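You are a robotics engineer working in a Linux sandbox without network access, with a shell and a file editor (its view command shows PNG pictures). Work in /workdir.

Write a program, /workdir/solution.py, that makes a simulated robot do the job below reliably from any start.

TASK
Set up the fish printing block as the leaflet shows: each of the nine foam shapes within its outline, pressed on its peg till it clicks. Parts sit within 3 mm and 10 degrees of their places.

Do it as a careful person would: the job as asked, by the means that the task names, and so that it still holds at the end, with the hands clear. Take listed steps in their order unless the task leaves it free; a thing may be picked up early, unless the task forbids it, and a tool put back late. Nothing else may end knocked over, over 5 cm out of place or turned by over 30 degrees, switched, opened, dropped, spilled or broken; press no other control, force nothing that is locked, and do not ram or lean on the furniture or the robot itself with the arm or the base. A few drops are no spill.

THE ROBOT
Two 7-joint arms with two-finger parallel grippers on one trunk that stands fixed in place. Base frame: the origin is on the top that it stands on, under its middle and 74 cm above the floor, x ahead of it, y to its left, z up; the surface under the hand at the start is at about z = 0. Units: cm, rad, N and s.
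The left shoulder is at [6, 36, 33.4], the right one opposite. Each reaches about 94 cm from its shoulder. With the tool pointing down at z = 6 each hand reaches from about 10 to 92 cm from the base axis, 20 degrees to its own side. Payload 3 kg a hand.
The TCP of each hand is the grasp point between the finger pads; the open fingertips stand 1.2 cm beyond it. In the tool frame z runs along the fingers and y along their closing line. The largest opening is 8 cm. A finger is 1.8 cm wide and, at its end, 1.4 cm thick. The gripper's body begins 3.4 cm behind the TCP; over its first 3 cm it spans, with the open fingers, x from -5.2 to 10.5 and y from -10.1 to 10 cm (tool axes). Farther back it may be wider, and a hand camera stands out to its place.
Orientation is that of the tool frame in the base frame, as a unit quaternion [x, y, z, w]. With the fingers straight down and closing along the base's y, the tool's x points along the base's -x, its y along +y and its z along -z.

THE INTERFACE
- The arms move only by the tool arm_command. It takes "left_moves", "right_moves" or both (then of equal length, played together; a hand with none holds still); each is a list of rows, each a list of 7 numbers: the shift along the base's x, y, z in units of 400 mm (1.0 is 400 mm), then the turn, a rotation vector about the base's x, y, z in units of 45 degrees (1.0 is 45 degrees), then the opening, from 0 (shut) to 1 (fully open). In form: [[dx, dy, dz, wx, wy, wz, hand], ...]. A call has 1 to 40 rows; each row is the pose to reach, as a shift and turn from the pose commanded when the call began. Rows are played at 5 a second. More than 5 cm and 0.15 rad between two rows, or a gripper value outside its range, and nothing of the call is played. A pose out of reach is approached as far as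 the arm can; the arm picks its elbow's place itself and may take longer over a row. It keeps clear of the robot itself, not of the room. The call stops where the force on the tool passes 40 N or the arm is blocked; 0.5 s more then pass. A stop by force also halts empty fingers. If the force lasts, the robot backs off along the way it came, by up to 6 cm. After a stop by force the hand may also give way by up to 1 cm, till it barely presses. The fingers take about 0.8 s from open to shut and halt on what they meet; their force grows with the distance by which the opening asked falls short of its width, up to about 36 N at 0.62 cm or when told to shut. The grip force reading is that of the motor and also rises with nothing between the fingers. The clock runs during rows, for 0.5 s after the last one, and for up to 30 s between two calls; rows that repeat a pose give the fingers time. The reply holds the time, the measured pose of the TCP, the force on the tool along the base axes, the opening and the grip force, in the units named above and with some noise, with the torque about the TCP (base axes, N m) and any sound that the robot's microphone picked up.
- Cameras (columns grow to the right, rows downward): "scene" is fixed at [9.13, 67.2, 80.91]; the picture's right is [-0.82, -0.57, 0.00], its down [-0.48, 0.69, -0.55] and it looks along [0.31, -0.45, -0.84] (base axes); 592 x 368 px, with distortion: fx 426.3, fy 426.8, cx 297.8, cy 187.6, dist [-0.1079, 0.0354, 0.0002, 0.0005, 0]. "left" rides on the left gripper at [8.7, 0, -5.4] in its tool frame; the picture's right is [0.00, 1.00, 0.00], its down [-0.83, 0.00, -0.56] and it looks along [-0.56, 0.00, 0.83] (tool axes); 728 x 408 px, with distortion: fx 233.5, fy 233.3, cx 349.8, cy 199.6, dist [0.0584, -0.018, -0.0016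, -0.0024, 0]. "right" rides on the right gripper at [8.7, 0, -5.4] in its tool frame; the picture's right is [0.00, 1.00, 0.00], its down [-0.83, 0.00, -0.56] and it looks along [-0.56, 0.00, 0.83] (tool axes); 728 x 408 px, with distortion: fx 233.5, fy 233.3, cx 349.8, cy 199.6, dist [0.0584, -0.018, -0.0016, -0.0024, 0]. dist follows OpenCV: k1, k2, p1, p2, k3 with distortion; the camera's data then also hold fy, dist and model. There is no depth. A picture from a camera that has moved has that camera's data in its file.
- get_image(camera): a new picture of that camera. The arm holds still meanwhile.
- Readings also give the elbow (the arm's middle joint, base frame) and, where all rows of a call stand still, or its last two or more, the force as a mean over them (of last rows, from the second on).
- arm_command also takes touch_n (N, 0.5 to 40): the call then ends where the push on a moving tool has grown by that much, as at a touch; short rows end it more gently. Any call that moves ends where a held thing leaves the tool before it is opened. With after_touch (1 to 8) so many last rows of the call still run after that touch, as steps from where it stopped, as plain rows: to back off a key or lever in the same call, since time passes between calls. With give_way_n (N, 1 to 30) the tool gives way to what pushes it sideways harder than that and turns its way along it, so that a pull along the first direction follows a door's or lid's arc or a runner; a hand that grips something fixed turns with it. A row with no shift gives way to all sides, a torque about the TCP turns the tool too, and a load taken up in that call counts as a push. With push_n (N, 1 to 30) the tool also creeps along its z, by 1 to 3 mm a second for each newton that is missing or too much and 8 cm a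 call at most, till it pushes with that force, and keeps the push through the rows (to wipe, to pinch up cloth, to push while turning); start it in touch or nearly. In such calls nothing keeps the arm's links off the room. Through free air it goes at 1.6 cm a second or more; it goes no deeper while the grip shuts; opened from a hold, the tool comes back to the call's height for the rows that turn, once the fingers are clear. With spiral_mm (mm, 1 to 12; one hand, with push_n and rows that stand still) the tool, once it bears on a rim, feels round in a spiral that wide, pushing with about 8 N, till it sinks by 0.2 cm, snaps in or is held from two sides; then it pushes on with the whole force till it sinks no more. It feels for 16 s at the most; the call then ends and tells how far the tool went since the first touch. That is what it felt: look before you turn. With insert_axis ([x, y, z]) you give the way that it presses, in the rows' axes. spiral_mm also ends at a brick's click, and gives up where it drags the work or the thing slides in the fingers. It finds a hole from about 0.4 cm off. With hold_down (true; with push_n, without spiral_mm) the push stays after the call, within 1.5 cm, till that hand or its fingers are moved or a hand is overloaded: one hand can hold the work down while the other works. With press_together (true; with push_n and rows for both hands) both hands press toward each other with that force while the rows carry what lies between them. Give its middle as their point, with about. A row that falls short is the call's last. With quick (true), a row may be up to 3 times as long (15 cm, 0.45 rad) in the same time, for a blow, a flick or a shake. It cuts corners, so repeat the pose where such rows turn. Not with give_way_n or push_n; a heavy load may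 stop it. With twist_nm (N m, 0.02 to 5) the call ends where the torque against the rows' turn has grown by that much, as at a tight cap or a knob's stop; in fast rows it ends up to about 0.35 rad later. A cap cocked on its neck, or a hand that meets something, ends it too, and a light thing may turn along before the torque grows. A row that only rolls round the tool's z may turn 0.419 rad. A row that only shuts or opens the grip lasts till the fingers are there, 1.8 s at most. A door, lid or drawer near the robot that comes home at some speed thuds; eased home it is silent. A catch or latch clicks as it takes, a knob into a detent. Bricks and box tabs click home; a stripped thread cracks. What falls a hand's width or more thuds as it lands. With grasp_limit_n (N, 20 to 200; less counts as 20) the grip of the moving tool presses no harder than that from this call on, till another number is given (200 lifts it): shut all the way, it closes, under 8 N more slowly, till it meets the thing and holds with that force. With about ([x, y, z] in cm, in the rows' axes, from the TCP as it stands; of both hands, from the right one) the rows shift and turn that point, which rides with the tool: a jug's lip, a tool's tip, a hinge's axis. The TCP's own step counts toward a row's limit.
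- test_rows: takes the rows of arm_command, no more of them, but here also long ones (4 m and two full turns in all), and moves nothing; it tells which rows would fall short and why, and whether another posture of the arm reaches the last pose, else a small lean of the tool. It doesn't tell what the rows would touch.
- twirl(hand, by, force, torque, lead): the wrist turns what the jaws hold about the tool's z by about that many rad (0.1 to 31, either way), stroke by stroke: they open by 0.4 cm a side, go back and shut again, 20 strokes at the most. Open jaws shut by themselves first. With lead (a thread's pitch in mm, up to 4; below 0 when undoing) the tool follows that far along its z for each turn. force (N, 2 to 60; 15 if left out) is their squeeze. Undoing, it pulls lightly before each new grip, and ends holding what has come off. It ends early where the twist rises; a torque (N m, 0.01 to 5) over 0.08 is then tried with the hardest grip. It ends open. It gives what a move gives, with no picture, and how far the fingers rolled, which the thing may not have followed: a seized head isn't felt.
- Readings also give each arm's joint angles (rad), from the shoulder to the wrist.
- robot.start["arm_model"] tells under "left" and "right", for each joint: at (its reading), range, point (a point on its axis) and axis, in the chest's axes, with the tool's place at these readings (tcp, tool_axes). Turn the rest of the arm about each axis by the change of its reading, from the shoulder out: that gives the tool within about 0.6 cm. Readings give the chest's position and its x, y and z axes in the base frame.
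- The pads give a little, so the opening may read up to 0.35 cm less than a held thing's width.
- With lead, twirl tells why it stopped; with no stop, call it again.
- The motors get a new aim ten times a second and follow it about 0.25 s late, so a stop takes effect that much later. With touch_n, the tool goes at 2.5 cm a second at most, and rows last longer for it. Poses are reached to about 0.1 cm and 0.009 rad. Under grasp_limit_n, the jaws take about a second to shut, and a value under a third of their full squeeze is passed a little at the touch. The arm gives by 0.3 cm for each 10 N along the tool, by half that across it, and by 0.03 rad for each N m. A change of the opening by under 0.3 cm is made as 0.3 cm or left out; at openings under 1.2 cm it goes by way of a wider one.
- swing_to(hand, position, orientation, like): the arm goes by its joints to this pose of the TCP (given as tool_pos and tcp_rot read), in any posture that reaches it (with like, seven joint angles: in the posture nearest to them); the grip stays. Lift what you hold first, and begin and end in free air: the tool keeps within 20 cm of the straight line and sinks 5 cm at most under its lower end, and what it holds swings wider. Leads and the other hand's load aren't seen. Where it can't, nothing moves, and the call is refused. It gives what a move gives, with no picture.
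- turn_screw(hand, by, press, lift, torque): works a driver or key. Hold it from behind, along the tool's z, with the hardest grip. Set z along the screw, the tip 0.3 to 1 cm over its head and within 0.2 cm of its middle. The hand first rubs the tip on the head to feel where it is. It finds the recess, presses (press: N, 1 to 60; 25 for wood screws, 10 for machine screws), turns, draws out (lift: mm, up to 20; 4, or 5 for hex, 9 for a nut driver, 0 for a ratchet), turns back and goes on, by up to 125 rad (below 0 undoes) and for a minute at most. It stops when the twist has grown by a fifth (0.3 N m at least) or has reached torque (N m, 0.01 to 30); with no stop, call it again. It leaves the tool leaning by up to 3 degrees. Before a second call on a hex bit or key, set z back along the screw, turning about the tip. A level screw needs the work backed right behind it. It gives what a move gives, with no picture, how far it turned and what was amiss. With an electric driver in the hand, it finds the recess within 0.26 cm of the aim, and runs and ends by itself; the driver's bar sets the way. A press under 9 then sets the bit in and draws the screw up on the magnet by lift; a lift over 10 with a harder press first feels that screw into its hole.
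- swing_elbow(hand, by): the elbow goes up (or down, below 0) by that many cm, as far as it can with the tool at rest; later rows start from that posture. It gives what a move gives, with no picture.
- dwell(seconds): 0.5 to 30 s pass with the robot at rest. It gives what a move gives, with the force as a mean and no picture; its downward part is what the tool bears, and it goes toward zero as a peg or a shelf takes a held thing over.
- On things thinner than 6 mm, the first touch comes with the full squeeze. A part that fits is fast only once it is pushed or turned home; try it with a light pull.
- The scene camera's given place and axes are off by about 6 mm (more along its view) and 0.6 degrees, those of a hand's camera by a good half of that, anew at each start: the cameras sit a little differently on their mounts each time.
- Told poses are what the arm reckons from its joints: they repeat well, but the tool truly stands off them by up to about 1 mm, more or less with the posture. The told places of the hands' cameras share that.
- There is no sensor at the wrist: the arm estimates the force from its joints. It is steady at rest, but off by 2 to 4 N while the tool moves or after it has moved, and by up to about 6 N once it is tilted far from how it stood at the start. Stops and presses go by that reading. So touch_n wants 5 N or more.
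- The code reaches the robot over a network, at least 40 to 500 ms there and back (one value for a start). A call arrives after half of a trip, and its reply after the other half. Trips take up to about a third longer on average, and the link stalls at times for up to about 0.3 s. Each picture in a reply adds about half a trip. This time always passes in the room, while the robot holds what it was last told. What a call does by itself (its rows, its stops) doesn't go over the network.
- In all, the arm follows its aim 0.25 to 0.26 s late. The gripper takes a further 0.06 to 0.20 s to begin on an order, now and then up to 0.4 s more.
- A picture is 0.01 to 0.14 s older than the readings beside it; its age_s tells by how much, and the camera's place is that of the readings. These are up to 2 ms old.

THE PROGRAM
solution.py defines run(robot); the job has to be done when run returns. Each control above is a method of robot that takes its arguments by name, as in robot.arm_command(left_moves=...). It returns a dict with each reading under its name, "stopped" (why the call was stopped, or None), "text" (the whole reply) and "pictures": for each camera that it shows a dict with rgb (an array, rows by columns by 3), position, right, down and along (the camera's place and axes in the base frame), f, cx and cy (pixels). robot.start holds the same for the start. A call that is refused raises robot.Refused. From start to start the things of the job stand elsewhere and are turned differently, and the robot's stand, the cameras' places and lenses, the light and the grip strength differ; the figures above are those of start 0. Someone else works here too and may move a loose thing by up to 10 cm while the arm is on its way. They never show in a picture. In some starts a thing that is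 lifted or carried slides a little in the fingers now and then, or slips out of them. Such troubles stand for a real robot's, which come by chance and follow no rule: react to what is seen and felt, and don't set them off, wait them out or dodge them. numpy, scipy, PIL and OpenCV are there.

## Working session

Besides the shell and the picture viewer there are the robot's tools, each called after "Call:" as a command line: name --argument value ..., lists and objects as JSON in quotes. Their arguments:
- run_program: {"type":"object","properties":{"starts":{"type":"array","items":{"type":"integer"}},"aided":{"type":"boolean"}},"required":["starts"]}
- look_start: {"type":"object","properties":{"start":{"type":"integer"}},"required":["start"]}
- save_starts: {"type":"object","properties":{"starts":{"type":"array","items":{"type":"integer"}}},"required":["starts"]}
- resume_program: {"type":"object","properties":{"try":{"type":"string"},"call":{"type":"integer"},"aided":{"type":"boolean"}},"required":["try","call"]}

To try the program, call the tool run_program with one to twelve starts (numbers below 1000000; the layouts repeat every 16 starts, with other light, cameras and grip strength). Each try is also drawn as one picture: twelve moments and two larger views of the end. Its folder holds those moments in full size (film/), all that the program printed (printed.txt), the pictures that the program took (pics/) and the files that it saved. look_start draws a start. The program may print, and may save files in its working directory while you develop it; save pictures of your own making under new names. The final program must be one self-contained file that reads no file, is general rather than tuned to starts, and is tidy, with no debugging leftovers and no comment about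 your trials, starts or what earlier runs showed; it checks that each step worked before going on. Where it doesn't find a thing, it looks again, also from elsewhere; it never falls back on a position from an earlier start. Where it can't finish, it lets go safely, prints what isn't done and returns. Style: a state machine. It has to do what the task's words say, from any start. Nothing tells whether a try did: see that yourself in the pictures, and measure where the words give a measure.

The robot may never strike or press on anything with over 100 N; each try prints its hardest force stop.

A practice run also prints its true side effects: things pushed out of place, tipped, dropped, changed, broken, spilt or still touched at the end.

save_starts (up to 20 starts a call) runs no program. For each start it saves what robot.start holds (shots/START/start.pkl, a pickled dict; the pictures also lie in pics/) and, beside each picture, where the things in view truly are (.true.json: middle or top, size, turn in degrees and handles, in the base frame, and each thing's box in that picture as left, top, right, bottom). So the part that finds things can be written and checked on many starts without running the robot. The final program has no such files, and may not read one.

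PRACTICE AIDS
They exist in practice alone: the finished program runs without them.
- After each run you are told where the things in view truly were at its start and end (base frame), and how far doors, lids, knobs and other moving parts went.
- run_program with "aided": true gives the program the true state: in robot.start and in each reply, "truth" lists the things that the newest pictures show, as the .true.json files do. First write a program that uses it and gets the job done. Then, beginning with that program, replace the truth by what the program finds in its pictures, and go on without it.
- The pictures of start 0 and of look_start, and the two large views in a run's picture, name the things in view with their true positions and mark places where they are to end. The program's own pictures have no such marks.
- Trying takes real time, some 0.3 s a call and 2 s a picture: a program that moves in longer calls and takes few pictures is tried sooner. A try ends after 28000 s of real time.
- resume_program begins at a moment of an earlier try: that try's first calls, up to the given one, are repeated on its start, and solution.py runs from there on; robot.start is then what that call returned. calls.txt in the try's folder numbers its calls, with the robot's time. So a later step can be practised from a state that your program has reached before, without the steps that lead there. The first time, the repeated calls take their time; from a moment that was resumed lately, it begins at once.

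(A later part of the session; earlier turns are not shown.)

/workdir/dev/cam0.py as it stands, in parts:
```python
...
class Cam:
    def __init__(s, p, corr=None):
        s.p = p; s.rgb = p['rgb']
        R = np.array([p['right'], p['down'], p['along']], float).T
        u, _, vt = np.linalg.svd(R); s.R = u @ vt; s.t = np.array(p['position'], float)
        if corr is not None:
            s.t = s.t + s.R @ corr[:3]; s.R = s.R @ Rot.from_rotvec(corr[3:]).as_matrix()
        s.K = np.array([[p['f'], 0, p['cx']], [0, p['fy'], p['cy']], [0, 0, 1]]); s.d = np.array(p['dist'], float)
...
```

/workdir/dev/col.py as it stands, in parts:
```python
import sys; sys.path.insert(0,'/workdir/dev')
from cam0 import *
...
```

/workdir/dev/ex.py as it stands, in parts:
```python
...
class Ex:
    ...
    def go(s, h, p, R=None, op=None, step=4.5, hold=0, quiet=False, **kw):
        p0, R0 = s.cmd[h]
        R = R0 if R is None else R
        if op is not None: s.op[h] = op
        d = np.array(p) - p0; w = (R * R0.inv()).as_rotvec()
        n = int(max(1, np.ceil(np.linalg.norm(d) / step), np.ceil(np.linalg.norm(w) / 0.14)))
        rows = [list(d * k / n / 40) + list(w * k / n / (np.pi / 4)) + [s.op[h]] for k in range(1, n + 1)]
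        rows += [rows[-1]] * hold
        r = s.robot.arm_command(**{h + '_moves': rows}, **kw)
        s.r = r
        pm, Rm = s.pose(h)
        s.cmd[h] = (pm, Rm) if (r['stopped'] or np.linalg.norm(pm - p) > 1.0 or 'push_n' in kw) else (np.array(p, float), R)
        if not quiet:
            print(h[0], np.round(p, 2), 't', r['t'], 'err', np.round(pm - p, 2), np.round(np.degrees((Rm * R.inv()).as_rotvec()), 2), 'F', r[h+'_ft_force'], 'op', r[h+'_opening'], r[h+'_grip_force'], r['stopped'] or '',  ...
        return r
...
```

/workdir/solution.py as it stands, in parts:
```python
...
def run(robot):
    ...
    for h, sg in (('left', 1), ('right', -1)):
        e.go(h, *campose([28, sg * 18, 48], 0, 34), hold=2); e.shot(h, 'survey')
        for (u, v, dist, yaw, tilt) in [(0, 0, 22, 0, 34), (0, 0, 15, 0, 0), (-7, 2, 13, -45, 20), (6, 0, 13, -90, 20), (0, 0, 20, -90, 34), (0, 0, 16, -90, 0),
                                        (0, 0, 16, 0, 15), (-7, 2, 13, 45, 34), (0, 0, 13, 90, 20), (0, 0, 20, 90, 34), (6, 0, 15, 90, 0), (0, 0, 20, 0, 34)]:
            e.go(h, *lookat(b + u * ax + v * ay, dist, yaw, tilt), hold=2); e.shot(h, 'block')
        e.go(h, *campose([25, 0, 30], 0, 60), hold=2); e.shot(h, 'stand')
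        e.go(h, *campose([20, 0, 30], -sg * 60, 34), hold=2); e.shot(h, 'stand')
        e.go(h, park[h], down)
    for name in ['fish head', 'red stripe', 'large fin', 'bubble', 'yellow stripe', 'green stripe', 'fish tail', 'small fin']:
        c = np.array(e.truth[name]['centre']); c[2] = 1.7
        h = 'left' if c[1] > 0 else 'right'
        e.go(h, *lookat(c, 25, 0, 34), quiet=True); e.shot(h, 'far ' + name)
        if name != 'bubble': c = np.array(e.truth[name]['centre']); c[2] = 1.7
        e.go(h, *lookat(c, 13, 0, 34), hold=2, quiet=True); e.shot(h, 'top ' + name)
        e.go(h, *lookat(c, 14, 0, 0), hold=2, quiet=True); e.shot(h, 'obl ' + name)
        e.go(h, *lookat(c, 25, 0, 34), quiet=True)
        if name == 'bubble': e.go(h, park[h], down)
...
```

```bash
cd /workdir; cat > dev/p1_model.py <<'EOF'
"""Sets up the fish printing block: nine foam shapes, each pressed on its peg in the leaflet's order.

Units are cm, rad and N. A pose is a 4 x 4 matrix. The frame of a shape has its origin under the
middle of its socket and the axes that the block has once the shape is in place.
"""
from dataclasses import dataclass, field

import cv2
import numpy as np
from scipy.ndimage import gaussian_filter1d
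from scipy.spatial.transform import Rotation

# ---------------------------------------------------------------------------------------------
# Geometry
# ---------------------------------------------------------------------------------------------


def flat_pose(x=0.0, y=0.0, z=0.0, yaw=0.0):
    c, s = np.cos(yaw), np.sin(yaw)
    return np.array([[c, -s, 0, x], [s, c, 0, y], [0, 0, 1, z], [0, 0, 0, 1.0]])


def twist_pose(twist):
    """The pose of a shift (first three numbers) and a rotation vector (last three)."""
    pose = np.eye(4)
    pose[:3, :3] = cv2.Rodrigues(np.array(twist[3:], float))[0]
    pose[:3, 3] = twist[:3]
    return pose


def turn_of(matrix):
    return Rotation.from_matrix(matrix[:3, :3]).as_rotvec()


def inverse(pose):
    result = np.eye(4)
    result[:3, :3] = pose[:3, :3].T
    result[:3, 3] = -pose[:3, :3].T @ pose[:3, 3]
    return result


def carry(pose, points):
    return np.asarray(points, float) @ pose[:3, :3].T + pose[:3, 3]


def raised(pose, height):
    return flat_pose(z=height) @ pose


def yaw_of(pose):
    return np.arctan2(pose[1, 0], pose[0, 0])


def tilt_of(pose):
    return np.arccos(np.clip(pose[2, 2], -1, 1))


def wrap(angle, period=2 * np.pi):
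    return (angle + period / 2) % period - period / 2


def at_height(points, z):
    points = np.asarray(points, float)
    return np.concatenate([points, np.full(points.shape[:-1] + (1,), z)], axis=-1)


def unit(vectors):
    return vectors / np.maximum(np.linalg.norm(vectors, axis=-1, keepdims=True), 1e-9)


def rectangle(x0, x1, y0, y1):
    return np.array([(x0, y0), (x1, y0), (x1, y1), (x0, y1)], float)


def circle(x, y, radius, corners=24):
    angles = np.arange(corners) * 2 * np.pi / corners
    return np.c_[x + radius * np.cos(angles), y + radius * np.sin(angles)]


def outward_normals(polygon):
    along = unit(np.roll(polygon, -1, axis=0) - polygon)
    return np.c_[along[:, 1], -along[:, 0]]


def polygon_distance(polygon, points):
    """How far points lie outside a convex, anticlockwise polygon (below 0: inside)."""
    normals = outward_normals(polygon)
    return (points[..., :2] @ normals.T - (normals * polygon).sum(1)).max(-1)


def edge_samples(polygon, spacing, inset):
    """Points along a polygon, kept off its corners, with the outward normal at each."""
    points, normals = [], []
    ends = np.roll(polygon, -1, axis=0)
    for start, end, normal in zip(polygon, ends, outward_normals(polygon)):
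        length = np.linalg.norm(end - start)
        free = min(inset / length, 0.25)
        count = max(1, int(round(length * (1 - 2 * free) / spacing)))
        share = free + (1 - 2 * free) * (np.arange(count) + 0.5) / count
        points.append(start + share[:, None] * (end - start))
        normals.append(np.tile(normal, (count, 1)))
    return np.vstack(points), np.vstack(normals)


def solve(residuals, start, spread, noise, rounds=4):
    """Robust Gauss-Newton. Each unknown has a prior about 0 with the given spread (0: fixed)."""
    x = np.array(start, float)
    spread = np.asarray(spread, float)
    free = np.flatnonzero(spread > 0)
    for _ in range(rounds):
        r = residuals(x)
        jacobian = np.array([(residuals(x + 1e-4 * np.eye(len(x))[i]) - r) / 1e-4 for i in free]).T
        scale = max(noise, 1.5 * np.median(np.abs(r)))
        weights = 1 / (1 + (r / (2 * scale)) ** 2) / scale ** 2
        prior = 1 / spread[free] ** 2
        normal = jacobian.T @ (weights[:, None] * jacobian) + np.diag(prior)
        x[free] -= np.linalg.solve(normal, jacobian.T @ (weights * r) + prior * x[free])
    return x


# ---------------------------------------------------------------------------------------------
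# The printing set
# ---------------------------------------------------------------------------------------------

BOARD = rectangle(-13.5, 13.5, -8.5, 8.5)
BOARD_HEIGHT = 2.6
PEG_WIDTH, PEG_HEIGHT = 0.9, 0.8
THICKNESS = 1.7
LEAFLET_WIDTH, LEAFLET_DEPTH, LEAFLET_HEIGHT, LEAFLET_LEAN = 42.0, 19.3, 26.5, 0.3


@dataclass(eq=False)
class Shape:
    """A foam shape. Its tint is (log R/G, log B/G) against the table's."""
    name: str
    outline: np.ndarray
    period: float
    tint: tuple
    grips: list

    def __post_init__(self):
        self.corners = np.vstack([at_height(self.outline, 0.0), at_height(self.outline, THICKNESS)])
        self.radius = np.linalg.norm(self.outline, axis=1).max()


@dataclass(eq=False)
class Place:
    """An outline on the block, with its peg."""
    shape: Shape
    peg: tuple

    def __post_init__(self):
        self.pose = flat_pose(*self.peg)
        self.outline = self.shape.outline + self.peg


def body_slice(x0, x1, peg):
    """A slice of the fish's body, whose back and belly are parabolas."""
    x = np.linspace(x0, x1, 4)
    half = 2.8 * (1 - (x / 9) ** 2)
    return np.vstack([np.c_[x, -half], np.c_[x, half][::-1]]) - (peg, 0)


def parallelogram(length, height, shear):
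    return np.array([(-length - shear, -height), (length - shear, -height),
                     (length + shear, height), (-length + shear, height)]) / 2


# A grip is (direction of the closing line in degrees, shift of the fingers across that line).
FULL, HALF = 2 * np.pi, np.pi
HEAD = Shape("head", body_slice(-8.4, -4.9, -6.2), FULL, (0.61, -0.60), [(0, 0.0), (90, -0.9)])
TAIL = Shape("tail", np.array([(-2.1, -1.2), (2.1, -2.7), (2.1, 2.7), (-2.1, 1.2)]), FULL, (0.22, 1.0),
             [(0, 0.0), (90, -1.7)])
YELLOW = Shape("yellow stripe", body_slice(-4.4, -1.7, -3.05), FULL, (-0.06, -1.24), [(90, 0.6), (0, 0.0)])
RED = Shape("red stripe", body_slice(-1.2, 1.2, 0.0), HALF, (1.0, 0.17), [(90, 0.0), (0, 0.0)])
GREEN = Shape("green stripe", body_slice(1.7, 5.6, 3.65), FULL, (-0.98, -0.46), [(90, -0.6), (0, 0.0)])
SMALL_FIN = Shape("small fin", parallelogram(2.8, 2.4, -1.2), HALF, (0.28, 0.43), [(26.6, -0.45), (90, 0.0)])
LARGE_FIN = Shape("large fin", parallelogram(4.6, 2.6, 1.4), HALF, (-1.17, 0.22), [(-28.3, 0.65), (90, 0.0)])
BUBBLE = Shape("bubble", circle(0, 0, 1.3), 0.0, (-0.72, 0.84), [(angle, 0.0) for angle in range(0, 180, 30)])
SHAPES = [HEAD, TAIL, YELLOW, RED, GREEN, SMALL_FIN, LARGE_FIN, BUBBLE]

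# In the order of the leaflet's steps.
PLACES = [Place(HEAD, (-6.2, 0.0)), Place(TAIL, (8.2, 0.0)), Place(YELLOW, (-3.05, 0.0)), Place(RED, (0.0, 0.0)),
          Place(GREEN, (3.65, 0.0)), Place(SMALL_FIN, (0.4, -4.6)), Place(LARGE_FIN, (0.4, 4.7)),
          Place(BUBBLE, (-11.0, 3.1)), Place(BUBBLE, (-7.8, 5.8))]
EOF
cat > dev/p2_vision.py <<'EOF'

# ---------------------------------------------------------------------------------------------
# Seeing
# ---------------------------------------------------------------------------------------------

PLAIN_TINTS = [(0.0, 0.0), (0.0, -0.15), (0.08, -0.3), (-0.24, 0.22), (-0.33, 0.33), (0.0, 0.15), (0.12, -0.08)]
WORK_AREA = (0.0, 80.0, -70.0, 70.0)


class View:
    """A picture with its camera. The mount corrects the camera's told pose."""

    def __init__(self, picture, mount=np.eye(4), table_tint=None):
        self.rgb = np.asarray(picture["rgb"], np.float32)
        left, _, right = np.linalg.svd(np.array([picture["right"], picture["down"], picture["along"]]).T)
        self.told = np.eye(4)
        self.told[:3, :3], self.told[:3, 3] = left @ right, picture["position"]
        self.pose = self.told @ mount
        self.focal = np.array([picture["f"], picture.get("fy", picture["f"])])
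        self.centre = np.array([picture["cx"], picture["cy"]])
        self.distortion = np.array(picture.get("dist", np.zeros(5)), float)
        self.size = np.array(self.rgb.shape[1::-1])
        self.grey = np.log(self.rgb[..., :2].mean(2) + 5)
        smooth = np.log(cv2.GaussianBlur(self.rgb, (0, 0), 0.7) + 3)
        self.tint = smooth[..., [0, 2]] - smooth[..., [1]]
        self.table_tint = self.measure_table_tint() if table_tint is None else table_tint
        self.tint -= np.float32(self.table_tint)
        tints = np.float32([shape.tint for shape in SHAPES] + PLAIN_TINTS)
        self.labels = (self.tint @ tints.T - (tints ** 2).sum(1) / 2).argmax(2)

    @property
    def eye(self):
        return self.pose[:3, 3]

    def project(self, points, pose=None):
        local = carry(inverse(self.pose if pose is None else pose), points)
        depth = np.maximum(local[..., 2], 0.2)
        x, y = local[..., 0] / depth, local[..., 1] / depth
        k1, k2, p1, p2, k3 = self.distortion
        r2 = np.minimum(x * x + y * y, 3.6)
        gain = 1 + r2 * (k1 + r2 * (k2 + r2 * k3))
        return np.stack([x * gain + 2 * p1 * x * y + p2 * (r2 + 2 * x * x),
                         y * gain + 2 * p2 * x * y + p1 * (r2 + 2 * y * y)], -1) * self.focal + self.centre

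    def on_plane(self, pixel, z):
        matrix = np.array([[self.focal[0], 0, self.centre[0]], [0, self.focal[1], self.centre[1]], [0, 0, 1]])
        x, y = cv2.undistortPoints(np.array([[pixel]], float), matrix, self.distortion).ravel()
        ray = self.pose[:3, :3] @ (x, y, 1)
        return self.eye + ray * (z - self.eye[2]) / min(ray[2], -1e-3)

    def shows(self, pixels, border=3):
        return ((pixels >= border) & (pixels <= self.size - 1 - border)).all(-1)

    def scale_at(self, point):
        """Pixels for each cm at that point."""
        return self.focal[0] / max(carry(inverse(self.pose), point)[2], 1.0)

    @staticmethod
    def sample(image, pixels, method=cv2.INTER_LINEAR):
        grid = np.float32(pixels).reshape(len(pixels), -1, 2)
        values = cv2.remap(image, grid, None, method, borderMode=cv2.BORDER_REPLICATE)
        return values.reshape(pixels.shape[:-1] + image.shape[2:])

    def plan_of(self, image, z, cell):
        """The image redrawn over the work area at height z (rows along y, columns along x)."""
        x0, x1, y0, y1 = WORK_AREA
        grid = np.stack(np.meshgrid(np.arange(x0, x1, cell), np.arange(y0, y1, cell)), -1)
        pixels = self.project(at_height(grid, z))
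        return self.sample(image, pixels), self.shows(pixels)

    def measure_table_tint(self):
        tint, shown = self.plan_of(self.tint, 0.0, 1.0)
        tint = tint[shown]
        warmth = tint[:, 0] - tint[:, 1]
        return np.median(tint[warmth > 0.6 * np.percentile(warmth, 75)], axis=0)

    def profiles(self, image, pixels, normals, offsets):
        """The image along each normal, as a mean over three lines side by side."""
        sideways = normals[:, ::-1] * (1, -1)
        line = pixels[:, None] + offsets[None, :, None] * normals[:, None]
        return sum(self.sample(image, line + step * sideways[:, None], cv2.INTER_CUBIC) for step in (-1, 0, 1)) / 3

    def project_edges(self, points, tangents, outward):
        """Pixels of points on edges, with the edges' outward normals in the picture."""
        pixels = self.project(points)
        along = unit(self.project(points + 0.02 * tangents) - pixels)
        normals = along[:, ::-1] * (1, -1)
        signs = np.sign(((self.project(points + 0.02 * outward) - pixels) * normals).sum(1))
        return pixels, normals * np.where(signs == 0, 1, signs)[:, None]


PROFILE_STEP = 0.25


def strongest(response, offsets, reach):
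    """Offset and height of each row's peak within reach; the height is 0 where it has none."""
    inside = np.abs(offsets) <= reach + PROFILE_STEP
    response, offsets = response[:, inside], offsets[inside]
    best = response.argmax(1)
    index = np.clip(best, 1, len(offsets) - 2)
    before, peak, after = (response[np.arange(len(best)), index + k] for k in (-1, 0, 1))
    shift = np.clip(0.5 * (before - after) / np.minimum(before - 2 * peak + after, -1e-9), -1, 1)
    return offsets[index] + PROFILE_STEP * shift, np.where(best == index, peak, 0.0)


def profile_offsets(reach):
    return np.arange(-reach - 3.5, reach + 3.51, PROFILE_STEP)


def best_template(view, image, z, inner, outer, yaws, cell=0.4):
    """The flat pose at which the image is highest at the inner points against the outer ones."""
    plan, shown = view.plan_of(image, z, cell)
    plan = np.where(shown, plan, 0).astype(np.float32)
    half = int(np.abs(np.vstack([inner, outer])).max() * 1.42 / cell) + 2
    best = (-np.inf, None)
    for yaw in yaws:
        kernel = np.zeros((2 * half + 1, 2 * half + 1), np.float32)
        for points, sign in ((inner, 1.0), (outer, -1.0)):
            cells = np.round(points @ flat_pose(yaw=yaw)[:2, :2].T / cell).astype(int) + half
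            np.add.at(kernel, (cells[:, 1], cells[:, 0]), sign / len(points))
        _, score, _, (column, row) = cv2.minMaxLoc(cv2.filter2D(plan, -1, kernel, borderType=cv2.BORDER_CONSTANT))
        if score > best[0]:
            best = (score, flat_pose(WORK_AREA[0] + column * cell, WORK_AREA[2] + row * cell, z, yaw))
    return best


def find_block(view):
    """The block's rough pose, but for a half turn: a rectangle more yellow than the table."""
    balanced = view.rgb * np.float32(np.exp([0.24 - view.table_tint[0], 0, -0.22 - view.table_tint[1]]))
    yellow = cv2.GaussianBlur(balanced[..., :2].mean(2) - balanced[..., 2], (0, 0), 1.0)
    plan, shown = view.plan_of(yellow, 0.0, 1.0)
    wood = np.clip(np.log(np.maximum(yellow, 1) / max(np.median(plan[shown]), 1)), -0.4, 0.9)
    wood[view.labels < len(SHAPES)] = 0
    points, normals = edge_samples(BOARD, 0.4, 1.0)
    inner, outer = (np.vstack([points + normals * depth * side for depth in (0.6, 1.0, 1.5)]) for side in (-1, 1))
    score, pose = best_template(view, wood, BOARD_HEIGHT, inner, outer, np.radians(np.arange(0, 180, 2.5)))
    return pose if score > 0.3 else None


def find_leaflet(view):
    """The pose of the leaflet's front edge (x points into it), and how plainly it shows."""
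    white = np.clip((view.tint[..., 1] - view.tint[..., 0]) / 0.4, 0, 1)
    white[view.labels < len(SHAPES)] = 0
    half = LEAFLET_WIDTH / 2
    along = np.arange(-half + 0.3, half, 0.4)
    inner = np.array([(x, y) for x in (0.8, 1.3, 1.8) for y in along])
    outer = np.array([(-x, y) for x in (0.5, 1.0, 1.5) for y in along]
                     + [(x, side * (half + y)) for x in (0.4, 0.8, 1.2) for y in (1.0, 1.4, 1.8, 2.2) for side in (-1, 1)])
    return best_template(view, white, 0.0, inner, outer, np.radians(np.arange(-40, 41, 2.0)))


class BlockMarks:
    """What can be seen of the block: the outlines that are still free, and its rim."""

    def __init__(self, covered=()):
        lines = [edge_samples(place.outline, 0.25, 0.0) for place in PLACES if place not in covered]
        rim = edge_samples(BOARD - 0.07 * np.sign(BOARD), 1.0, 0.6)
        self.points = at_height(np.vstack([points for points, _ in lines] + [rim[0]]), 0.0)
        self.outward = at_height(np.vstack([normals for _, normals in lines] + [rim[1]]), 0.0)
        self.on_rim = np.arange(len(self.points)) >= len(self.points) - len(rim[0])
        self.weights = np.where(self.on_rim, 0.4, 1.0)

    def search(self, view, pose, reach, yaw_reach):
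        """The pose within reach at which the outlines lie on the darkest lines, with its score."""
        dark = np.clip(cv2.morphologyEx(view.grey, cv2.MORPH_BLACKHAT, np.ones((5, 5))), 0, 0.12)
        dark[view.labels < len(SHAPES)] = 0
        dark = cv2.GaussianBlur(dark, (0, 0), 1.2) - cv2.GaussianBlur(dark, (0, 0), 5.0)
        steps = np.linspace(-reach, reach, 2 * int(np.ceil(reach / 0.12)) + 1)
        shifts = at_height(np.stack(np.meshgrid(steps, steps), -1).reshape(-1, 2), 0.0)
        points = self.points[~self.on_rim][::2]
        best = (-np.inf, pose)
        for yaw in np.linspace(-yaw_reach, yaw_reach, 2 * int(np.ceil(yaw_reach / 0.02)) + 1):
            turned = pose @ flat_pose(yaw=yaw)
            scores = view.sample(dark, view.project(carry(turned, points) + shifts[:, None])).mean(1)
            if scores.max() > best[0]:
                best = (scores.max(), flat_pose(*shifts[scores.argmax()]) @ turned)
        return best

    def match(self, view, pose, reach):
        """Which marks are in plain sight, which were found, and where, with their normals."""
        outward = self.outward @ pose[:3, :3].T
        pixels, normals = view.project_edges(carry(pose, self.points), np.cross(pose[:3, 2], outward), outward)
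        offsets = profile_offsets(reach)
        grey = view.profiles(view.grey, pixels, normals, offsets)
        width = 1.0 / PROFILE_STEP
        ridge = gaussian_filter1d(grey, width, axis=1, order=2, mode="nearest") * width ** 2
        step = -gaussian_filter1d(grey, width, axis=1, order=1, mode="nearest") * width
        shift, strength = strongest(np.where(self.on_rim[:, None], step * 0.3, ridge), offsets, reach)
        sides = pixels[:, None] + np.array([-3.0, 3.0])[:, None] * normals[:, None]
        woody = np.linalg.norm(view.sample(view.tint, sides) - (0.01, -0.12), axis=-1) < 0.24
        clear = woody.all(1) & view.shows(pixels, 6)
        return clear, clear & (strength > 0.012), pixels + shift[:, None] * normals, normals

    def misfit(self, view, pose, match, camera=None):
        _, found, pixels, normals = match
        off = view.project(carry(pose, self.points[found]), camera) - pixels[found]
        return (off * normals[found]).sum(1) * self.weights[found]

    def track(self, view, pose, spread, reaches=(3.0, 2.0, 1.5)):
        """The block's pose fitted to one picture, or None if its marks do not fit."""
        twist = np.zeros(6)
        for reach in reaches:
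            match = self.match(view, pose @ twist_pose(twist), reach)
            if match[1].sum() < 20:
                return None
            twist = solve(lambda x: self.misfit(view, pose @ twist_pose(x), match), twist, spread, 0.25)
        fitted = pose @ twist_pose(twist)
        close = (np.abs(self.misfit(view, fitted, match)) < 0.5).sum()
        return fitted if close >= max(20, 0.6 * match[0].sum()) else None


def calibrate(views, poses, marks):
    """The camera's mount and the block's pose that fit several pictures, with the misfit in pixels."""
    matches = [marks.match(view, pose, 1.5) for view, pose in zip(views, poses)]
    start = flat_pose(*poses[0][:3, 3], yaw_of(poses[0]))

    def residuals(x):
        mount, block = twist_pose(x[:6]), start @ twist_pose(x[6:])
        return np.concatenate([marks.misfit(view, block, match, view.told @ mount)
                               for view, match in zip(views, matches)])

    spread = [0.06] * 3 + [0.001] * 3 + [1, 1, 1, 0.0003, 0.0003, 0.1]
    x = solve(residuals, np.zeros(12), spread, 0.4, rounds=8)
    return twist_pose(x[:6]), start @ twist_pose(x[6:]), np.median(np.abs(residuals(x)))


COMPASS = circle(0, 0, 1.0, 36)


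@dataclass(eq=False)
class Patch:
    """A patch of a shape's colour, with how far it reaches in each direction of the compass."""
    area: float
    middle: np.ndarray
    extents: np.ndarray
    whole: bool


def patches_of(view, shape):
    mask = cv2.morphologyEx(np.uint8(view.labels == SHAPES.index(shape)), cv2.MORPH_OPEN, np.ones((3, 3), np.uint8))
    mask = cv2.morphologyEx(mask, cv2.MORPH_CLOSE, np.ones((3, 3), np.uint8))
    patches = []
    for contour in cv2.findContours(mask, cv2.RETR_EXTERNAL, cv2.CHAIN_APPROX_NONE)[0]:
        points = contour[:, 0].astype(float)
        area = cv2.contourArea(contour)
        if area >= 20:
            extents = (points @ COMPASS.T).max(0) + 0.4
            patches.append(Patch(area, points.mean(0), extents, bool(view.shows(points, 1).all())))
    return patches


def silhouette_misfit(view, shape, pose, patch):
    return (view.project(carry(pose, shape.corners)) @ COMPASS.T).max(0) - patch.extents


def silhouette_error(view, shape, pose, patch):
    """By how many cm the shape's silhouette misses the patch."""
    return np.sqrt(np.mean(silhouette_misfit(view, shape, pose, patch) ** 2)) / view.scale_at(pose[:3, 3])


def fit_lying(view, shape, patch, z):
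    """The pose of a shape lying flat at height z that fits a patch best."""
    x, y, _ = view.on_plane(patch.middle, z + THICKNESS / 2)
    starts = []
    for yaw in np.arange(0, max(shape.period, 0.1), np.pi / 18):
        pose = flat_pose(x, y, z, yaw)
        misfit = silhouette_misfit(view, shape, pose, patch)
        starts.append((np.std(misfit - COMPASS @ (2 * COMPASS.T @ misfit / len(COMPASS))), yaw))
    costs = np.array([cost for cost, _ in starts])
    minima = sorted(start for start, before, after in zip(starts, np.roll(costs, 1), np.roll(costs, -1))
                    if start[0] <= min(before, after))
    poses = []
    for _, yaw in minima[:3]:
        start = flat_pose(x, y, z, yaw)
        twist = solve(lambda t: silhouette_misfit(view, shape, start @ twist_pose(t), patch), np.zeros(6),
                      [3, 3, 0, 0, 0, 0.5 * bool(shape.period)], 1.0, rounds=3)
        poses.append(start @ twist_pose(twist))
    return min(poses, key=lambda pose: np.std(silhouette_misfit(view, shape, pose, patch)))


def match_edges(view, shape, pose, reach):
    """Finds the shape's edges: its points on them, their pixels and normals, and the share found."""
    points, outward = edge_samples(shape.outline, 0.2, 0.15)
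    eye = carry(inverse(pose), view.eye)
    facing = (unit(eye - at_height(points, THICKNESS / 2)) * at_height(outward, 0.0)).sum(1)
    side_width = facing * THICKNESS * view.scale_at(pose[:3, 3]) * np.hypot(*unit(eye)[:2])
    wide = side_width > 4.0
    top = wide | (side_width < 0.3)
    local = np.vstack([at_height(points[top], THICKNESS), at_height(points[wide], 0.0)])
    outward = at_height(np.vstack([outward[top], outward[wide]]), 0.0) @ pose[:3, :3].T
    crease = np.r_[wide[top], np.zeros(wide.sum(), bool)]
    pixels, normals = view.project_edges(carry(pose, local), np.cross(pose[:3, 2], outward), outward)
    offsets = profile_offsets(reach)
    colours = view.profiles(view.rgb, pixels, normals, offsets)
    margin = int(1.5 / PROFILE_STEP)
    inside, outside = colours[:, :2 * margin].mean(1), colours[:, -2 * margin:].mean(1)
    slope = gaussian_filter1d(colours, 0.8 / PROFILE_STEP, axis=1, order=1, mode="nearest") / PROFILE_STEP
    shift, strength = strongest((slope * unit(outside - inside)[:, None]).sum(2), offsets, reach)
    found_pixels = pixels + shift[:, None] * normals
    own = np.float32(view.labels == SHAPES.index(shape))
    within, beyond = (view.sample(own, found_pixels + side * normals) > 0.5 for side in (-2.5, 3.0))
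    found = within & (beyond == crease) & (strength > 1.5) & view.shows(pixels)
    return local[found], found_pixels[found], normals[found], len(local)


def fit_edges(view, shape, prior, spread, start=np.zeros(6)):
    """Refines a pose on the shape's edges. Gives the pose and the share of the edges that fit it."""
    x = np.r_[start, 0.0]
    spread = np.r_[np.multiply(spread, [1, 1, 1, 1, 1, bool(shape.period)]), SWELL]
    for reach in (3.0, 2.0, 1.5):
        local, pixels, normals, count = match_edges(view, shape, prior @ twist_pose(x[:6]), reach)
        if len(local) < 12:
            return prior @ twist_pose(x[:6]), 0.0

        def residuals(t):
            return ((view.project(carry(prior @ twist_pose(t[:6]), local)) - pixels) * normals).sum(1) + t[6]

        x = solve(residuals, x, spread, 0.4, rounds=3)
    global LAST
    LAST = (x, local, pixels, residuals(x))
    return prior @ twist_pose(x[:6]), (np.abs(residuals(x)) < 1.0).sum() / count


SWELL = 0.1
EOF
cat > dev/build.sh <<'EOF'
cd /workdir/dev; cat p[0-9]_*.py > main.py
EOF
cat > dev/t1.py <<'EOF'
import sys,pickle,time; sys.path.insert(0,'/workdir/dev')
import main
from main import *
np.set_printoptions(suppress=True,linewidth=170,precision=3)
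log=pickle.load(open('/workdir/runs/004_start2/log.pkl','rb'))
cal={}
for hand in ('left','right'):
    L=[l for l in log if l['hand']==hand]
    t=time.time(); v=View(L[0]['pic']); tt=v.table_tint; print('view',time.time()-t,tt)
    t=time.time(); b=find_block(v); print(b[:3,3],np.degrees(yaw_of(b)),time.time()-t)
    t=time.time(); s,lf=find_leaflet(v); print(s,lf[:3,3],np.degrees(yaw_of(lf)),time.time()-t)
    marks=BlockMarks(); views=[View(l['pic'],table_tint=tt) for l in L if l['tag']=='block']
    t=time.time(); c=[marks.search(views[0],b@flat_pose(yaw=y),1.5,0.06) for y in (0,np.pi)]; print([x[0] for x in c],time.time()-t); b=max(c,key=lambda x:x[0])[1]
    t=time.time(); poses=[marks.track(v,marks.search(v,b,1.0,0.02)[1],[1,1,1,.01,.01,.05]) for v in views]; print(time.time()-t,[p is not None for p in poses])
    for idx in (range(12),[0,1,4,8],[0,3,6,9],[1,4,7,10],[0,2,5,7,10]):
        m,bb,e=calibrate([views[i] for i in idx],[poses[i] for i in idx],marks); print(hand,m[:3,3],np.degrees(turn_of(m)),bb[:3,3],np.degrees(turn_of(flat_pose(yaw=-yaw_of(bb))@bb)),np.degrees(yaw_of(bb)).round(2),e.round(2))
        if hand not in cal: cal[hand]=(m,bb,tt)
ims=[]
main.SWELL=2
for l in log:
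    if l['tag'][:3] in('top','obl'):
        m,bb,tt=cal[l['hand']]; v=View(l['pic'],m,tt); name=l['tag'][4:]; sh=[s for s in SHAPES if s.name in name][0]
        p=min(patches_of(v,sh),key=lambda p:np.linalg.norm(p.middle-v.centre)); t=time.time()
        T=fit_lying(v,sh,p,bb[2,3]-2.6); e=silhouette_error(v,sh,T,p); T2,q=fit_edges(v,sh,T,[1,1,0,0,0,.2])
        tr=[x for x in l['truth'] if x['name']==name][0]
        print(f"{l['tag']:18s}",T[:2,3],round(e,3),T2[:2,3],np.degrees(yaw_of(T2)).round(1),'q',round(q,2),'swell',main.LAST[0][6].round(2),'res',np.median(abs(main.LAST[3])).round(2),tr['centre'][:2],tr['yaw'],round(time.time()-t,2))
        c=v.project(T2[:3,3]+[0,0,1]); S=2.2;W=260; M=np.array([[S,0,W/2-S*c[0]],[0,S,W/2-S*c[1]]]); im=cv2.convertScaleAbs(cv2.warpAffine(v.rgb[:,:,::-1],M,(W,W),flags=cv2.INTER_CUBIC),alpha=1.6)
        for q in (main.LAST[2]-c)*S+W/2: cv2.circle(im,tuple(np.round(q*16).astype(int)),10,(255,255,255),-1,cv2.LINE_AA,4)
        if l['tag'][:3]=='obl': ims.append(im)
cv2.imwrite('/workdir/pics/a.png',np.vstack([np.hstack(ims[:4]),np.hstack(ims[4:])]))
EOF
sh dev/build.sh; python3 dev/t1.py
```

```text
view 0.05507826805114746 [ 0.187 -0.214]
[38.4  1.2  2.6] 92.5 0.2197740077972412
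0.758265495300293 [ 54.4 -19.6   0. ] 40.0 0.1540064811706543
[np.float32(0.0123575125), np.float32(0.033721793)] 0.10781550407409668
0.3796970844268799 [True, True, True, True, True, True, True, True, True, True, True, True]
left [ 0.184 -0.301 -0.016] [ 0.004 -0.009  0.046] [38.141  1.249  2.68 ] [ 0.092  0.017 -0.   ] -86.07 0.14
left [ 0.18  -0.296 -0.025] [-0.015 -0.01   0.069] [38.146  1.243  2.712] [ 0.037  0.002 -0.   ] -86.09 0.11
left [ 0.169 -0.323  0.002] [-0.039  0.064 -0.091] [38.13   1.255  2.665] [ 0.037  0.024 -0.   ] -85.91 0.13
left [ 0.196 -0.295 -0.017] [ 0.026 -0.073  0.057] [38.149  1.25   2.674] [ 0.046 -0.     0.   ] -86.09 0.13
left [ 0.186 -0.305 -0.013] [ 0.017 -0.013  0.051] [38.136  1.248  2.663] [ 0.055  0.019 -0.   ] -86.09 0.12
view 0.020537614822387695 [ 0.22  -0.226]
[38.4  1.2  2.6] 95.0 0.22527360916137695
0.7093870639801025 [ 0.  36.8  0. ] 0.0 0.15640616416931152
[np.float32(0.01171676), np.float32(0.031174257)] 0.09151864051818848
0.37370872497558594 [True, True, True, True, True, True, True, True, True, True, True, True]
right [ 0.107 -0.082  0.226] [0.138 0.075 0.109] [38.189  1.361  2.585] [ 0.07   0.059 -0.   ] -86.11 0.14
right [ 0.067 -0.09   0.23 ] [0.113 0.173 0.006] [38.194  1.362  2.591] [ 0.028  0.034 -0.   ] -86.0 0.13
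right [ 0.135 -0.072  0.224] [ 0.2    0.011 -0.019] [38.185  1.358  2.588] [ 0.019  0.008 -0.   ] -85.99 0.09
right [ 0.117 -0.045  0.218] [0.216 0.032 0.114] [38.203  1.366  2.6  ] [ 0.03   0.011 -0.   ] -86.12 0.09
right [ 0.117 -0.059  0.227] [0.195 0.053 0.093] [38.198  1.362  2.583] [ 0.039  0.043 -0.   ] -86.1 0.1
top fish head      [ 13.338 -12.782] 0.223 [ 13.302 -12.739] 133.6 q 0.96 swell -1.15 res 0.11 [13.6, -13.1] 134.0 0.01
obl fish head      [ 13.224 -12.748] 0.117 [ 13.135 -12.662] 133.8 q 1.0 swell 0.08 res 0.07 [13.6, -13.1] 134.0 0.01
top red stripe     [ 30.193 -19.893] 0.18 [ 30.231 -19.921] 52.2 q 0.82 swell -1.04 res 0.06 [30.1, -19.9] -128.0 0.01
obl red stripe     [ 30.161 -19.875] 0.138 [ 29.998 -19.851] 52.2 q 0.97 swell -0.03 res 0.1 [30.1, -19.9] -128.0 0.01
top large fin      [ 45.558 -25.205] 0.22 [ 45.563 -25.204] 169.7 q 0.94 swell -1.24 res 0.16 [45.5, -25.3] -11.0 0.01
obl large fin      [ 45.584 -25.225] 0.228 [ 45.436 -25.217] 169.3 q 0.98 swell -1.1 res 0.08 [45.5, -25.3] -11.0 0.01
top bubble         [ 30.097 -26.457] 0.08 [ 30.097 -26.458] 0.0 q 1.0 swell -0.94 res 0.07 [24.5, -0.7] -102.0 0.01
obl bubble         [ 30.036 -26.467] 0.1 [ 30.021 -26.454] 0.0 q 0.96 swell -0.87 res 0.21 [24.5, -0.7] -102.0 0.01
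top yellow stripe  [43.525 25.952] 0.191 [43.554 25.988] 52.1 q 0.86 swell -0.72 res 0.15 [43.6, 26.0] 52.0 0.01
obl yellow stripe  [43.499 25.934] 0.153 [43.5   25.973] 52.2 q 0.83 swell -0.82 res 0.07 [43.6, 26.0] 52.0 0.01
top green stripe   [18.169  0.396] 0.188 [18.202  0.406] -173.6 q 0.86 swell -1.4 res 0.1 [18.2, 0.5] -174.0 0.01
obl green stripe   [18.177  0.366] 0.155 [18.135  0.411] -173.0 q 0.83 swell -0.83 res 0.19 [18.2, 0.5] -174.0 0.01
top fish tail      [25.998 31.859] 0.231 [25.991 31.813] -115.7 q 0.81 swell -1.27 res 0.15 [26.0, 31.8] -116.0 0.01
obl fish tail      [25.999 31.792] 0.225 [25.92  31.731] -115.2 q 0.83 swell -0.99 res 0.11 [26.0, 31.8] -116.0 0.01
top small fin      [51.017 35.122] 0.111 [51.02  35.121] 131.1 q 1.0 swell -0.61 res 0.12 [51.0, 35.2] -49.0 0.01
obl small fin      [50.966 35.078] 0.108 [50.986 35.082] 131.5 q 0.99 swell -0.71 res 0.16 [51.0, 35.2] -49.0 0.01
```

View /workdir/pics/a.png

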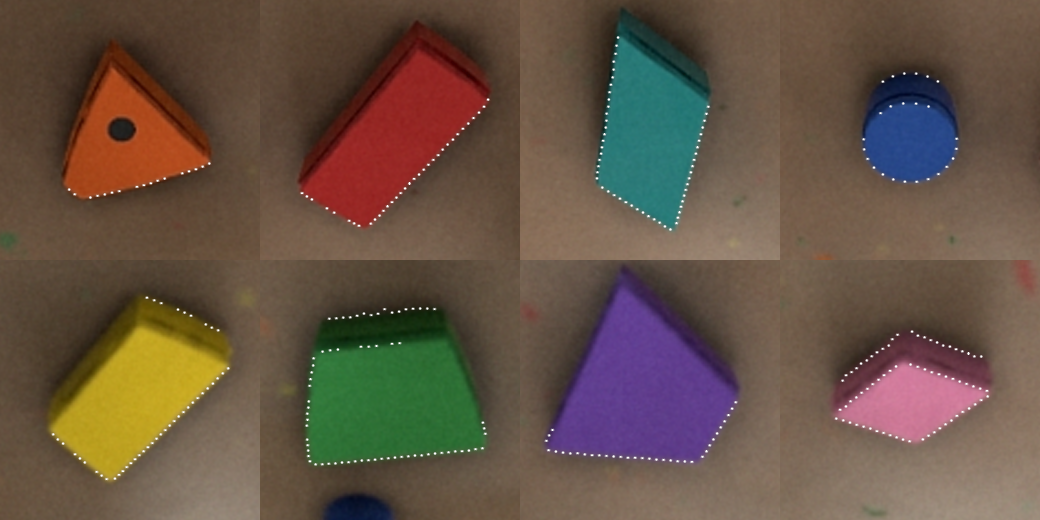

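```bash
cd /workdir; python3 - <<'EOF'
s=open('dev/p2_vision.py').read()
s=s.replace(" * view.scale_at(pose[:3, 3]) * np.hypot(*unit(eye)[:2])"," * view.scale_at(pose[:3, 3])")
open('dev/p2_vision.py','w').write(s)
EOF
cat > dev/p3_arm.py <<'EOF'

# ---------------------------------------------------------------------------------------------
# The arms
# ---------------------------------------------------------------------------------------------

DOWN = np.diag([-1.0, 1.0, -1.0, 1.0])
CAMERA_IN_TOOL = np.array([8.7, 0.0, -5.4])
CAMERA_TILT = np.radians(34.2)
FULL_OPENING = 8.0
FINGER_WIDTH, FINGER_THICKNESS, FINGER_REACH = 1.8, 1.4, 1.2


def tool_pose(position, yaw=0.0, tilt=0.0):
    """The tool pointing down, with its camera tilted toward the vertical, then turned by yaw."""
    return flat_pose(*position, yaw) @ twist_pose([0, 0, 0, 0, tilt, 0]) @ DOWN


def viewing_pose(target, distance, yaw=0.0, tilt=CAMERA_TILT):
    """The tool pose at which the hand camera looks straight at the target."""
    offset = CAMERA_IN_TOOL + distance * np.array([-np.sin(CAMERA_TILT), 0, np.cos(CAMERA_TILT)])
    return tool_pose(target, yaw, tilt) @ flat_pose(*-offset)


class Chain:
    """An arm's kinematics."""

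    def __init__(self, model, chest):
        self.zero = np.array(model["at"], float)
        self.low, self.high = np.array(model["range"], float).T
        self.points = np.array(model["point"], float) + chest
        self.axes = unit(np.array(model["axis"], float))
        self.tool = np.eye(4)
        self.tool[:3, :3] = Rotation.from_matrix(np.array(model["tool_axes"]).T).as_matrix()
        self.tool[:3, 3] = np.array(model["tcp"]) + chest
        self.shoulder = self.points[0]

    def forward(self, joints):
        """The tool's pose, and a point and the axis of each joint."""
        pose, points, axes = np.eye(4), np.empty((7, 3)), np.empty((7, 3))
        step = np.eye(4)
        for i, angle in enumerate(joints - self.zero):
            points[i], axes[i] = pose[:3, :3] @ self.points[i] + pose[:3, 3], pose[:3, :3] @ self.axes[i]
            step[:3, :3] = cv2.Rodrigues(self.axes[i] * angle)[0]
            step[:3, 3] = self.points[i] - step[:3, :3] @ self.points[i]
            pose = pose @ step
        return pose @ self.tool, points, axes

    def reach(self, target, joints):
        """Joint angles near the given ones for that pose, with the upper arm's roll kept; or None."""
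        joints, moving = np.array(joints, float), [0, 1, 3, 4, 5, 6]
        for _ in range(30):
            pose, points, axes = self.forward(joints)
            error = np.r_[(target[:3, 3] - pose[:3, 3]) / 30, turn_of(target @ inverse(pose))]
            if np.abs(error).max() < 1e-3:
                middle = (self.low[6] + self.high[6]) / 2
                joints[6] = middle + wrap(joints[6] - middle)
                return joints
            jacobian = np.hstack([np.cross(axes, pose[:3, 3] - points) / 30, axes]).T[:, moving]
            step = np.linalg.solve(jacobian.T @ jacobian + 1e-3 * np.eye(6), jacobian.T @ error)
            joints[moving] += step * min(1.0, 0.5 / np.abs(step).max())
        return None

    def leeway(self, joints):
        """How near a joint comes to its limit, as a share of the room that it should keep."""
        return (np.minimum(joints - self.low, self.high - joints) / [0.2, 0.2, 0.2, 0.08, 0.2, 0.2, 0.25]).min()

    def postures(self, target):
        """Yields postures with the elbow up that reach the pose, the more upright ones first."""
        offset = target[:3, 3] - self.shoulder
        bearing = np.arctan2(offset[1], offset[0])
        for roll in (0.0, 0.4, -0.4, 0.8, -0.8):
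            joints = np.array([bearing * np.sign(self.axes[0, 2]) - roll, 0.3, roll, 2.2, 0.0, 1.1, 0.0])
            pose, _, axes = self.forward(joints)
            joints[6] = wrap(yaw_of(target) - yaw_of(pose)) * np.sign(axes[6, 2])
            joints = self.reach(target, joints)
            if joints is not None and self.leeway(joints) >= 1:
                yield joints


class Link:
    """The robot with its latest readings."""

    def __init__(self, robot):
        self.robot = robot
        self.readings = dict(robot.start)

    def call(self, control, **arguments):
        reply = getattr(self.robot, control)(**arguments)
        self.readings.update(reply)
        return reply


class Arm:
    def __init__(self, link, side):
        self.link, self.side = link, side
        self.chain = Chain(link.readings["arm_model"][side], np.array(link.readings["chest position"]))
        self.asked_opening = self.opening
        self.mount = np.eye(4)
        self.table_tint = None
        self.block = None

    def reading(self, name):
        return np.array(self.link.readings[f"{self.side}_{name}"], float)

    @property
    def pose(self):
        pose = flat_pose(*self.reading("tool_pos"))
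        pose[:3, :3] = Rotation.from_quat(self.reading("tcp_rot")).as_matrix()
        return pose

    @property
    def joints(self):
        return self.reading("joint angles")

    @property
    def opening(self):
        return float(self.reading("opening"))

    def look(self):
        picture = self.link.robot.get_image(camera=self.side)["pictures"][self.side]
        return View(picture, self.mount, self.table_tint)

    def play(self, twists, **options):
        grip = float(np.clip(self.asked_opening / FULL_OPENING, 0, 1))
        rows = [(twist[:3] / 40).tolist() + (twist[3:] / (np.pi / 4)).tolist() + [grip] for twist in twists]
        return self.link.call("arm_command", **{f"{self.side}_moves": rows}, **options)

    def move(self, target, step=4.0, rest=0, **options):
        """Goes to a pose along a straight line, in rows of the given length."""
        twist = np.r_[target[:3, 3] - self.pose[:3, 3], turn_of(target @ inverse(self.pose))]
        count = max(np.linalg.norm(twist[:3]) / step, np.linalg.norm(twist[3:]) / 0.13, 1)
        count = min(int(np.ceil(count)), 40 - rest)
        return self.play([twist * min(k / count, 1) for k in range(1, count + rest + 1)], **options)

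    def set_opening(self, opening, **options):
        self.asked_opening = opening
        return self.play([np.zeros(6)] * 2, **options)

    def swing(self, target, joints):
        return self.link.call("swing_to", hand=self.side, position=target[:3, 3].tolist(), like=joints.tolist(),
                              orientation=Rotation.from_matrix(target[:3, :3]).as_quat().tolist())
EOF
sh dev/build.sh
cat > dev/rec.py <<'EOF'
import pickle, numpy as np
class Rec:
    """Wraps the robot, records everything."""
    def __init__(s, robot, verbose=False):
        s.r = robot; s.start = robot.start; s.Refused = robot.Refused; s.log = []; s.verbose = verbose; s.last = robot.start; s.truth = {}; s.note(robot.start); s.n = 0
    def note(s, r):
        for t in r.get('truth', []): s.truth[t['name']] = t
    def __getattr__(s, name):
        def f(**kw):
            try: r = getattr(s.r, name)(**kw)
            except s.Refused as e:
                print('   REFUSED', name, e); raise
            s.note(r); s.n += 1
            s.log.append((name, kw, r))
            if name == 'get_image' and s.verbose: print('   pic', len(s.log) - 1)
            if name not in ('get_image', 'test_rows'):
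                h = kw.get('hand') or ('left' if 'left_moves' in kw else 'right')
                extra = {k: (v[:70] if isinstance(v, str) else v) for k, v in r.items() if k not in s.start and 'allow' not in k and 'mean force' not in k}
                if s.verbose or extra: print('  ', len(s.log) - 1, name[:5], h[0], 't', r['t'], r[h + '_tool_pos'], 'F', r[h + '_ft_force'], 'op', r[h + '_opening'], r[h + '_grip_force'], extra or '')
            return r
        return f
    def save(s):
        pickle.dump((s.start, s.log), open('log.pkl', 'wb'))
EOF
cat > dev/exlib.py <<'EOF'
from main import *
from rec import Rec
np.set_printoptions(suppress=True,linewidth=170,precision=3)
def sw(a,T):
    q=next(a.chain.postures(T)); r=a.swing(T,q)
    if abs(a.joints-q).max()>0.1: print('posture differs',q,a.joints)
    return r
def setup(robot,hands=('left','right')):
    link=Link(robot); arms={h:Arm(link,h) for h in ('left','right')}
    for h,a in arms.items():
        a.move(flat_pose(-5,0,8)@a.pose); sw(a,tool_pose([35,50 if h=='left' else -50,30]))
    marks=BlockMarks()
    for h in hands:
        a=arms[h]; sg=1 if h=='left' else -1
        sw(a,viewing_pose([28,18*sg,0],48)); v=a.look(); a.table_tint=v.table_tint; b=find_block(v); views=[];poses=[]
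        for dist,yaw,tilt in ((21,0,34),(16,-60,10),(16,60,10),(15,0,0)):
            sw(a,viewing_pose(b[:3,3],dist,np.radians(yaw),np.radians(tilt))); v=a.look()
            b=max([marks.search(v,b@flat_pose(yaw=y),1.5,0.06) for y in ((0,) if views else (0,np.pi))],key=lambda x:x[0])[1]
            views.append(v); poses.append(marks.track(v,b,[1,1,1,.01,.01,.05]))
        a.mount,a.block,e=calibrate(views,poses,marks); print(h,'mount',a.mount[:3,3],np.degrees(turn_of(a.mount)),'block',a.block[:3,3],np.degrees(yaw_of(a.block)),e)
        sw(a,tool_pose([35,50*sg,30]))
    return link,arms
def tw(T): return np.r_[T[:3,3],np.degrees(turn_of(T))].round(2)
def grip_pose(g,depth,flip):
    return flat_pose(yaw=np.radians(g[0]))@flat_pose(0,g[1],THICKNESS-depth+FINGER_REACH,-np.pi/2+np.pi*flip)@DOWN
def settle(a,T,tol=0.025,n=5):
    for i in range(n):
        if np.linalg.norm((T-a.pose)[:2,3])<tol: break
        a.move(T)
    print('settled',i,(T-a.pose)[:3,3])
EOF
cat > solution.py <<'EOF'
import sys; sys.path.insert(0, '/workdir/dev')
from exlib import *
import main
def run(robot):
    robot=Rec(robot,True)
    try: ex(robot)
    finally: robot.save()
def ex(robot):
    robot.verbose=False
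    link,arms=setup(robot)
    robot.verbose=True
    a=arms['right']; o=arms['left']; sh=RED; pl=PLACES[3]
    c=np.array(robot.truth['red stripe']['centre']); table=a.block[2,3]-2.6
    P=flat_pose(c[0],c[1],table,np.radians(robot.truth['red stripe']['yaw']))
    G=min([grip_pose(sh.grips[0],0.8,f) for f in (0,1)],key=lambda G:abs(wrap(yaw_of(P@G@DOWN))))
    sw(a,raised(P@G,7)); v=a.look()
    p=min(patches_of(v,sh),key=lambda p:np.linalg.norm(p.middle-v.project(c))); T=fit_lying(v,sh,p,table); T,q=fit_edges(v,sh,T,[1,1,0,0,0,.2])
    if abs(wrap(yaw_of(T)-yaw_of(P)))>1.5: T=T@flat_pose(yaw=np.pi)
    print('part',tw(T),q)
    a.asked_opening=7.2; a.move(T@G,step=1.5); a.look()
    a.set_opening(0); a.look(); H=inverse(a.pose)@T
    a.move(raised(a.pose,6)); v=a.look()
    T2,q=fit_edges(v,sh,a.pose@H,[.3,.3,.3,.05,.05,.05]); print('in hand',tw(inverse(a.pose@H)@T2),q,main.LAST[0][6])
    # show it to the other camera
    sw(a,tool_pose([40,-8,25],np.radians(90),np.radians(-70)))
    c=a.pose[:3,3]
    sw(o,viewing_pose(c,17,np.radians(-90),np.radians(-45))); o.look()
    sw(a,tool_pose([40,-8,25],np.radians(0),0)); o.look()
    a.move(tool_pose([40,-8,25],np.radians(90),0)); o.look()
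    sw(o,tool_pose([35,50,30]))
    goal=min([a.block@pl.pose@flat_pose(yaw=y) for y in (0,np.pi)],key=lambda g:abs(wrap(yaw_of(g@G@DOWN)-0.5)))
    sw(a,raised(goal@inverse(H),6)); v=a.look()
    marks=BlockMarks(); b=marks.track(v,a.block,[.5,.5,.2,.002,.002,.02]); print('block',tw(inverse(a.block)@b))
    T2,q=fit_edges(v,sh,a.pose@H,[.3,.3,.05,.01,.01,.05]); print('in hand',tw(inverse(a.pose@H)@T2),q,main.LAST[0][6]); H=inverse(a.pose)@T2
    goal=b@inverse(a.block)@goal
    a.move(raised(goal@inverse(H),2.0)); a.move(raised(goal@inverse(H),1.1)); settle(a,raised(goal@inverse(H),1.1)); a.look()
    for k in range(16):
        r=a.play([np.array([0,0,-0.12,0,0,0])]*2); print('      gap',round((inverse(goal)@a.pose@H)[2,3],2))
        if abs(a.reading('ft_force')[2])>25: break
    a.look()
    a.set_opening(6.4); a.move(raised(a.pose,6)); a.look()
EOF
```

```text
(no output)
```

Call:
run_program --starts '[2]' --aided true

```text
start 2: the program crashed; ended at 38 s after 26 calls; force stops 0; side effects: none; picture: runs/005_start2/film.png
truly, at the start (base frame, cm): printing block middle [38.1, 1.3, 1.7], turned -86.0 degrees; fish head middle [13.6, -13.1, 0.9], turned 134.0 degrees; yellow stripe middle [43.6, 26.0, 0.9], turned 52.0 degrees; red stripe middle [30.1, -19.9, 0.9], turned -128.0 degrees; green stripe middle [18.2, 0.5, 0.9], turned -174.0 degrees; fish tail middle [26.0, 31.8, 0.9], turned -116.0 degrees; large fin middle [45.5, -25.3, 0.9], turned -11.0 degrees; small fin middle [51.0, 35.2, 0.9], turned -49.0 degrees; bubble middle [24.5, -0.7, 0.9], turned -102.0 degrees; bubble middle [30.0, -26.5, 0.9], turned 25.0 degrees; printing block leaflet middle [66.6, 5.8, 13.3], turned -94.0 degrees
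truly, at the end (base frame, cm): printing block middle [38.1, 1.3, 1.7], turned -86.0 degrees; yellow stripe middle [43.6, 26.0, 0.9], turned 52.0 degrees; red stripe middle [30.1, -19.9, 0.9], turned -128.0 degrees; green stripe middle [18.2, 0.5, 0.9], turned -174.0 degrees; fish tail middle [26.0, 31.8, 0.9], turned -116.0 degrees; large fin middle [45.5, -25.3, 0.9], turned -11.0 degrees; small fin middle [51.0, 35.2, 0.9], turned -49.0 degrees; bubble middle [24.5, -0.7, 0.9], turned -102.0 degrees; bubble middle [30.0, -26.5, 0.9], turned 25.0 degrees
left mount [ 0.222 -0.276  0.001] [ 0.046 -0.128  0.179] block [38.153  1.247  2.685] -86.19720148057992 0.10704065839663007
right mount [ 0.11  -0.084  0.254] [ 0.135  0.107 -0.025] block [38.189  1.374  2.568] -85.96204176883646 0.11690137909370794
Traceback (most recent call last):
  File "solution.py", line 6, in run
    try: ex(robot)
         ~~^^^^^^^
  File "solution.py", line 16, in ex
    sw(a,raised(P@G,7)); v=a.look()
    ~~^^^^^^^^^^^^^^^^^
  File "/workdir/dev/exlib.py", line 5, in sw
    q=next(a.chain.postures(T)); r=a.swing(T,q)
StopIteration
```

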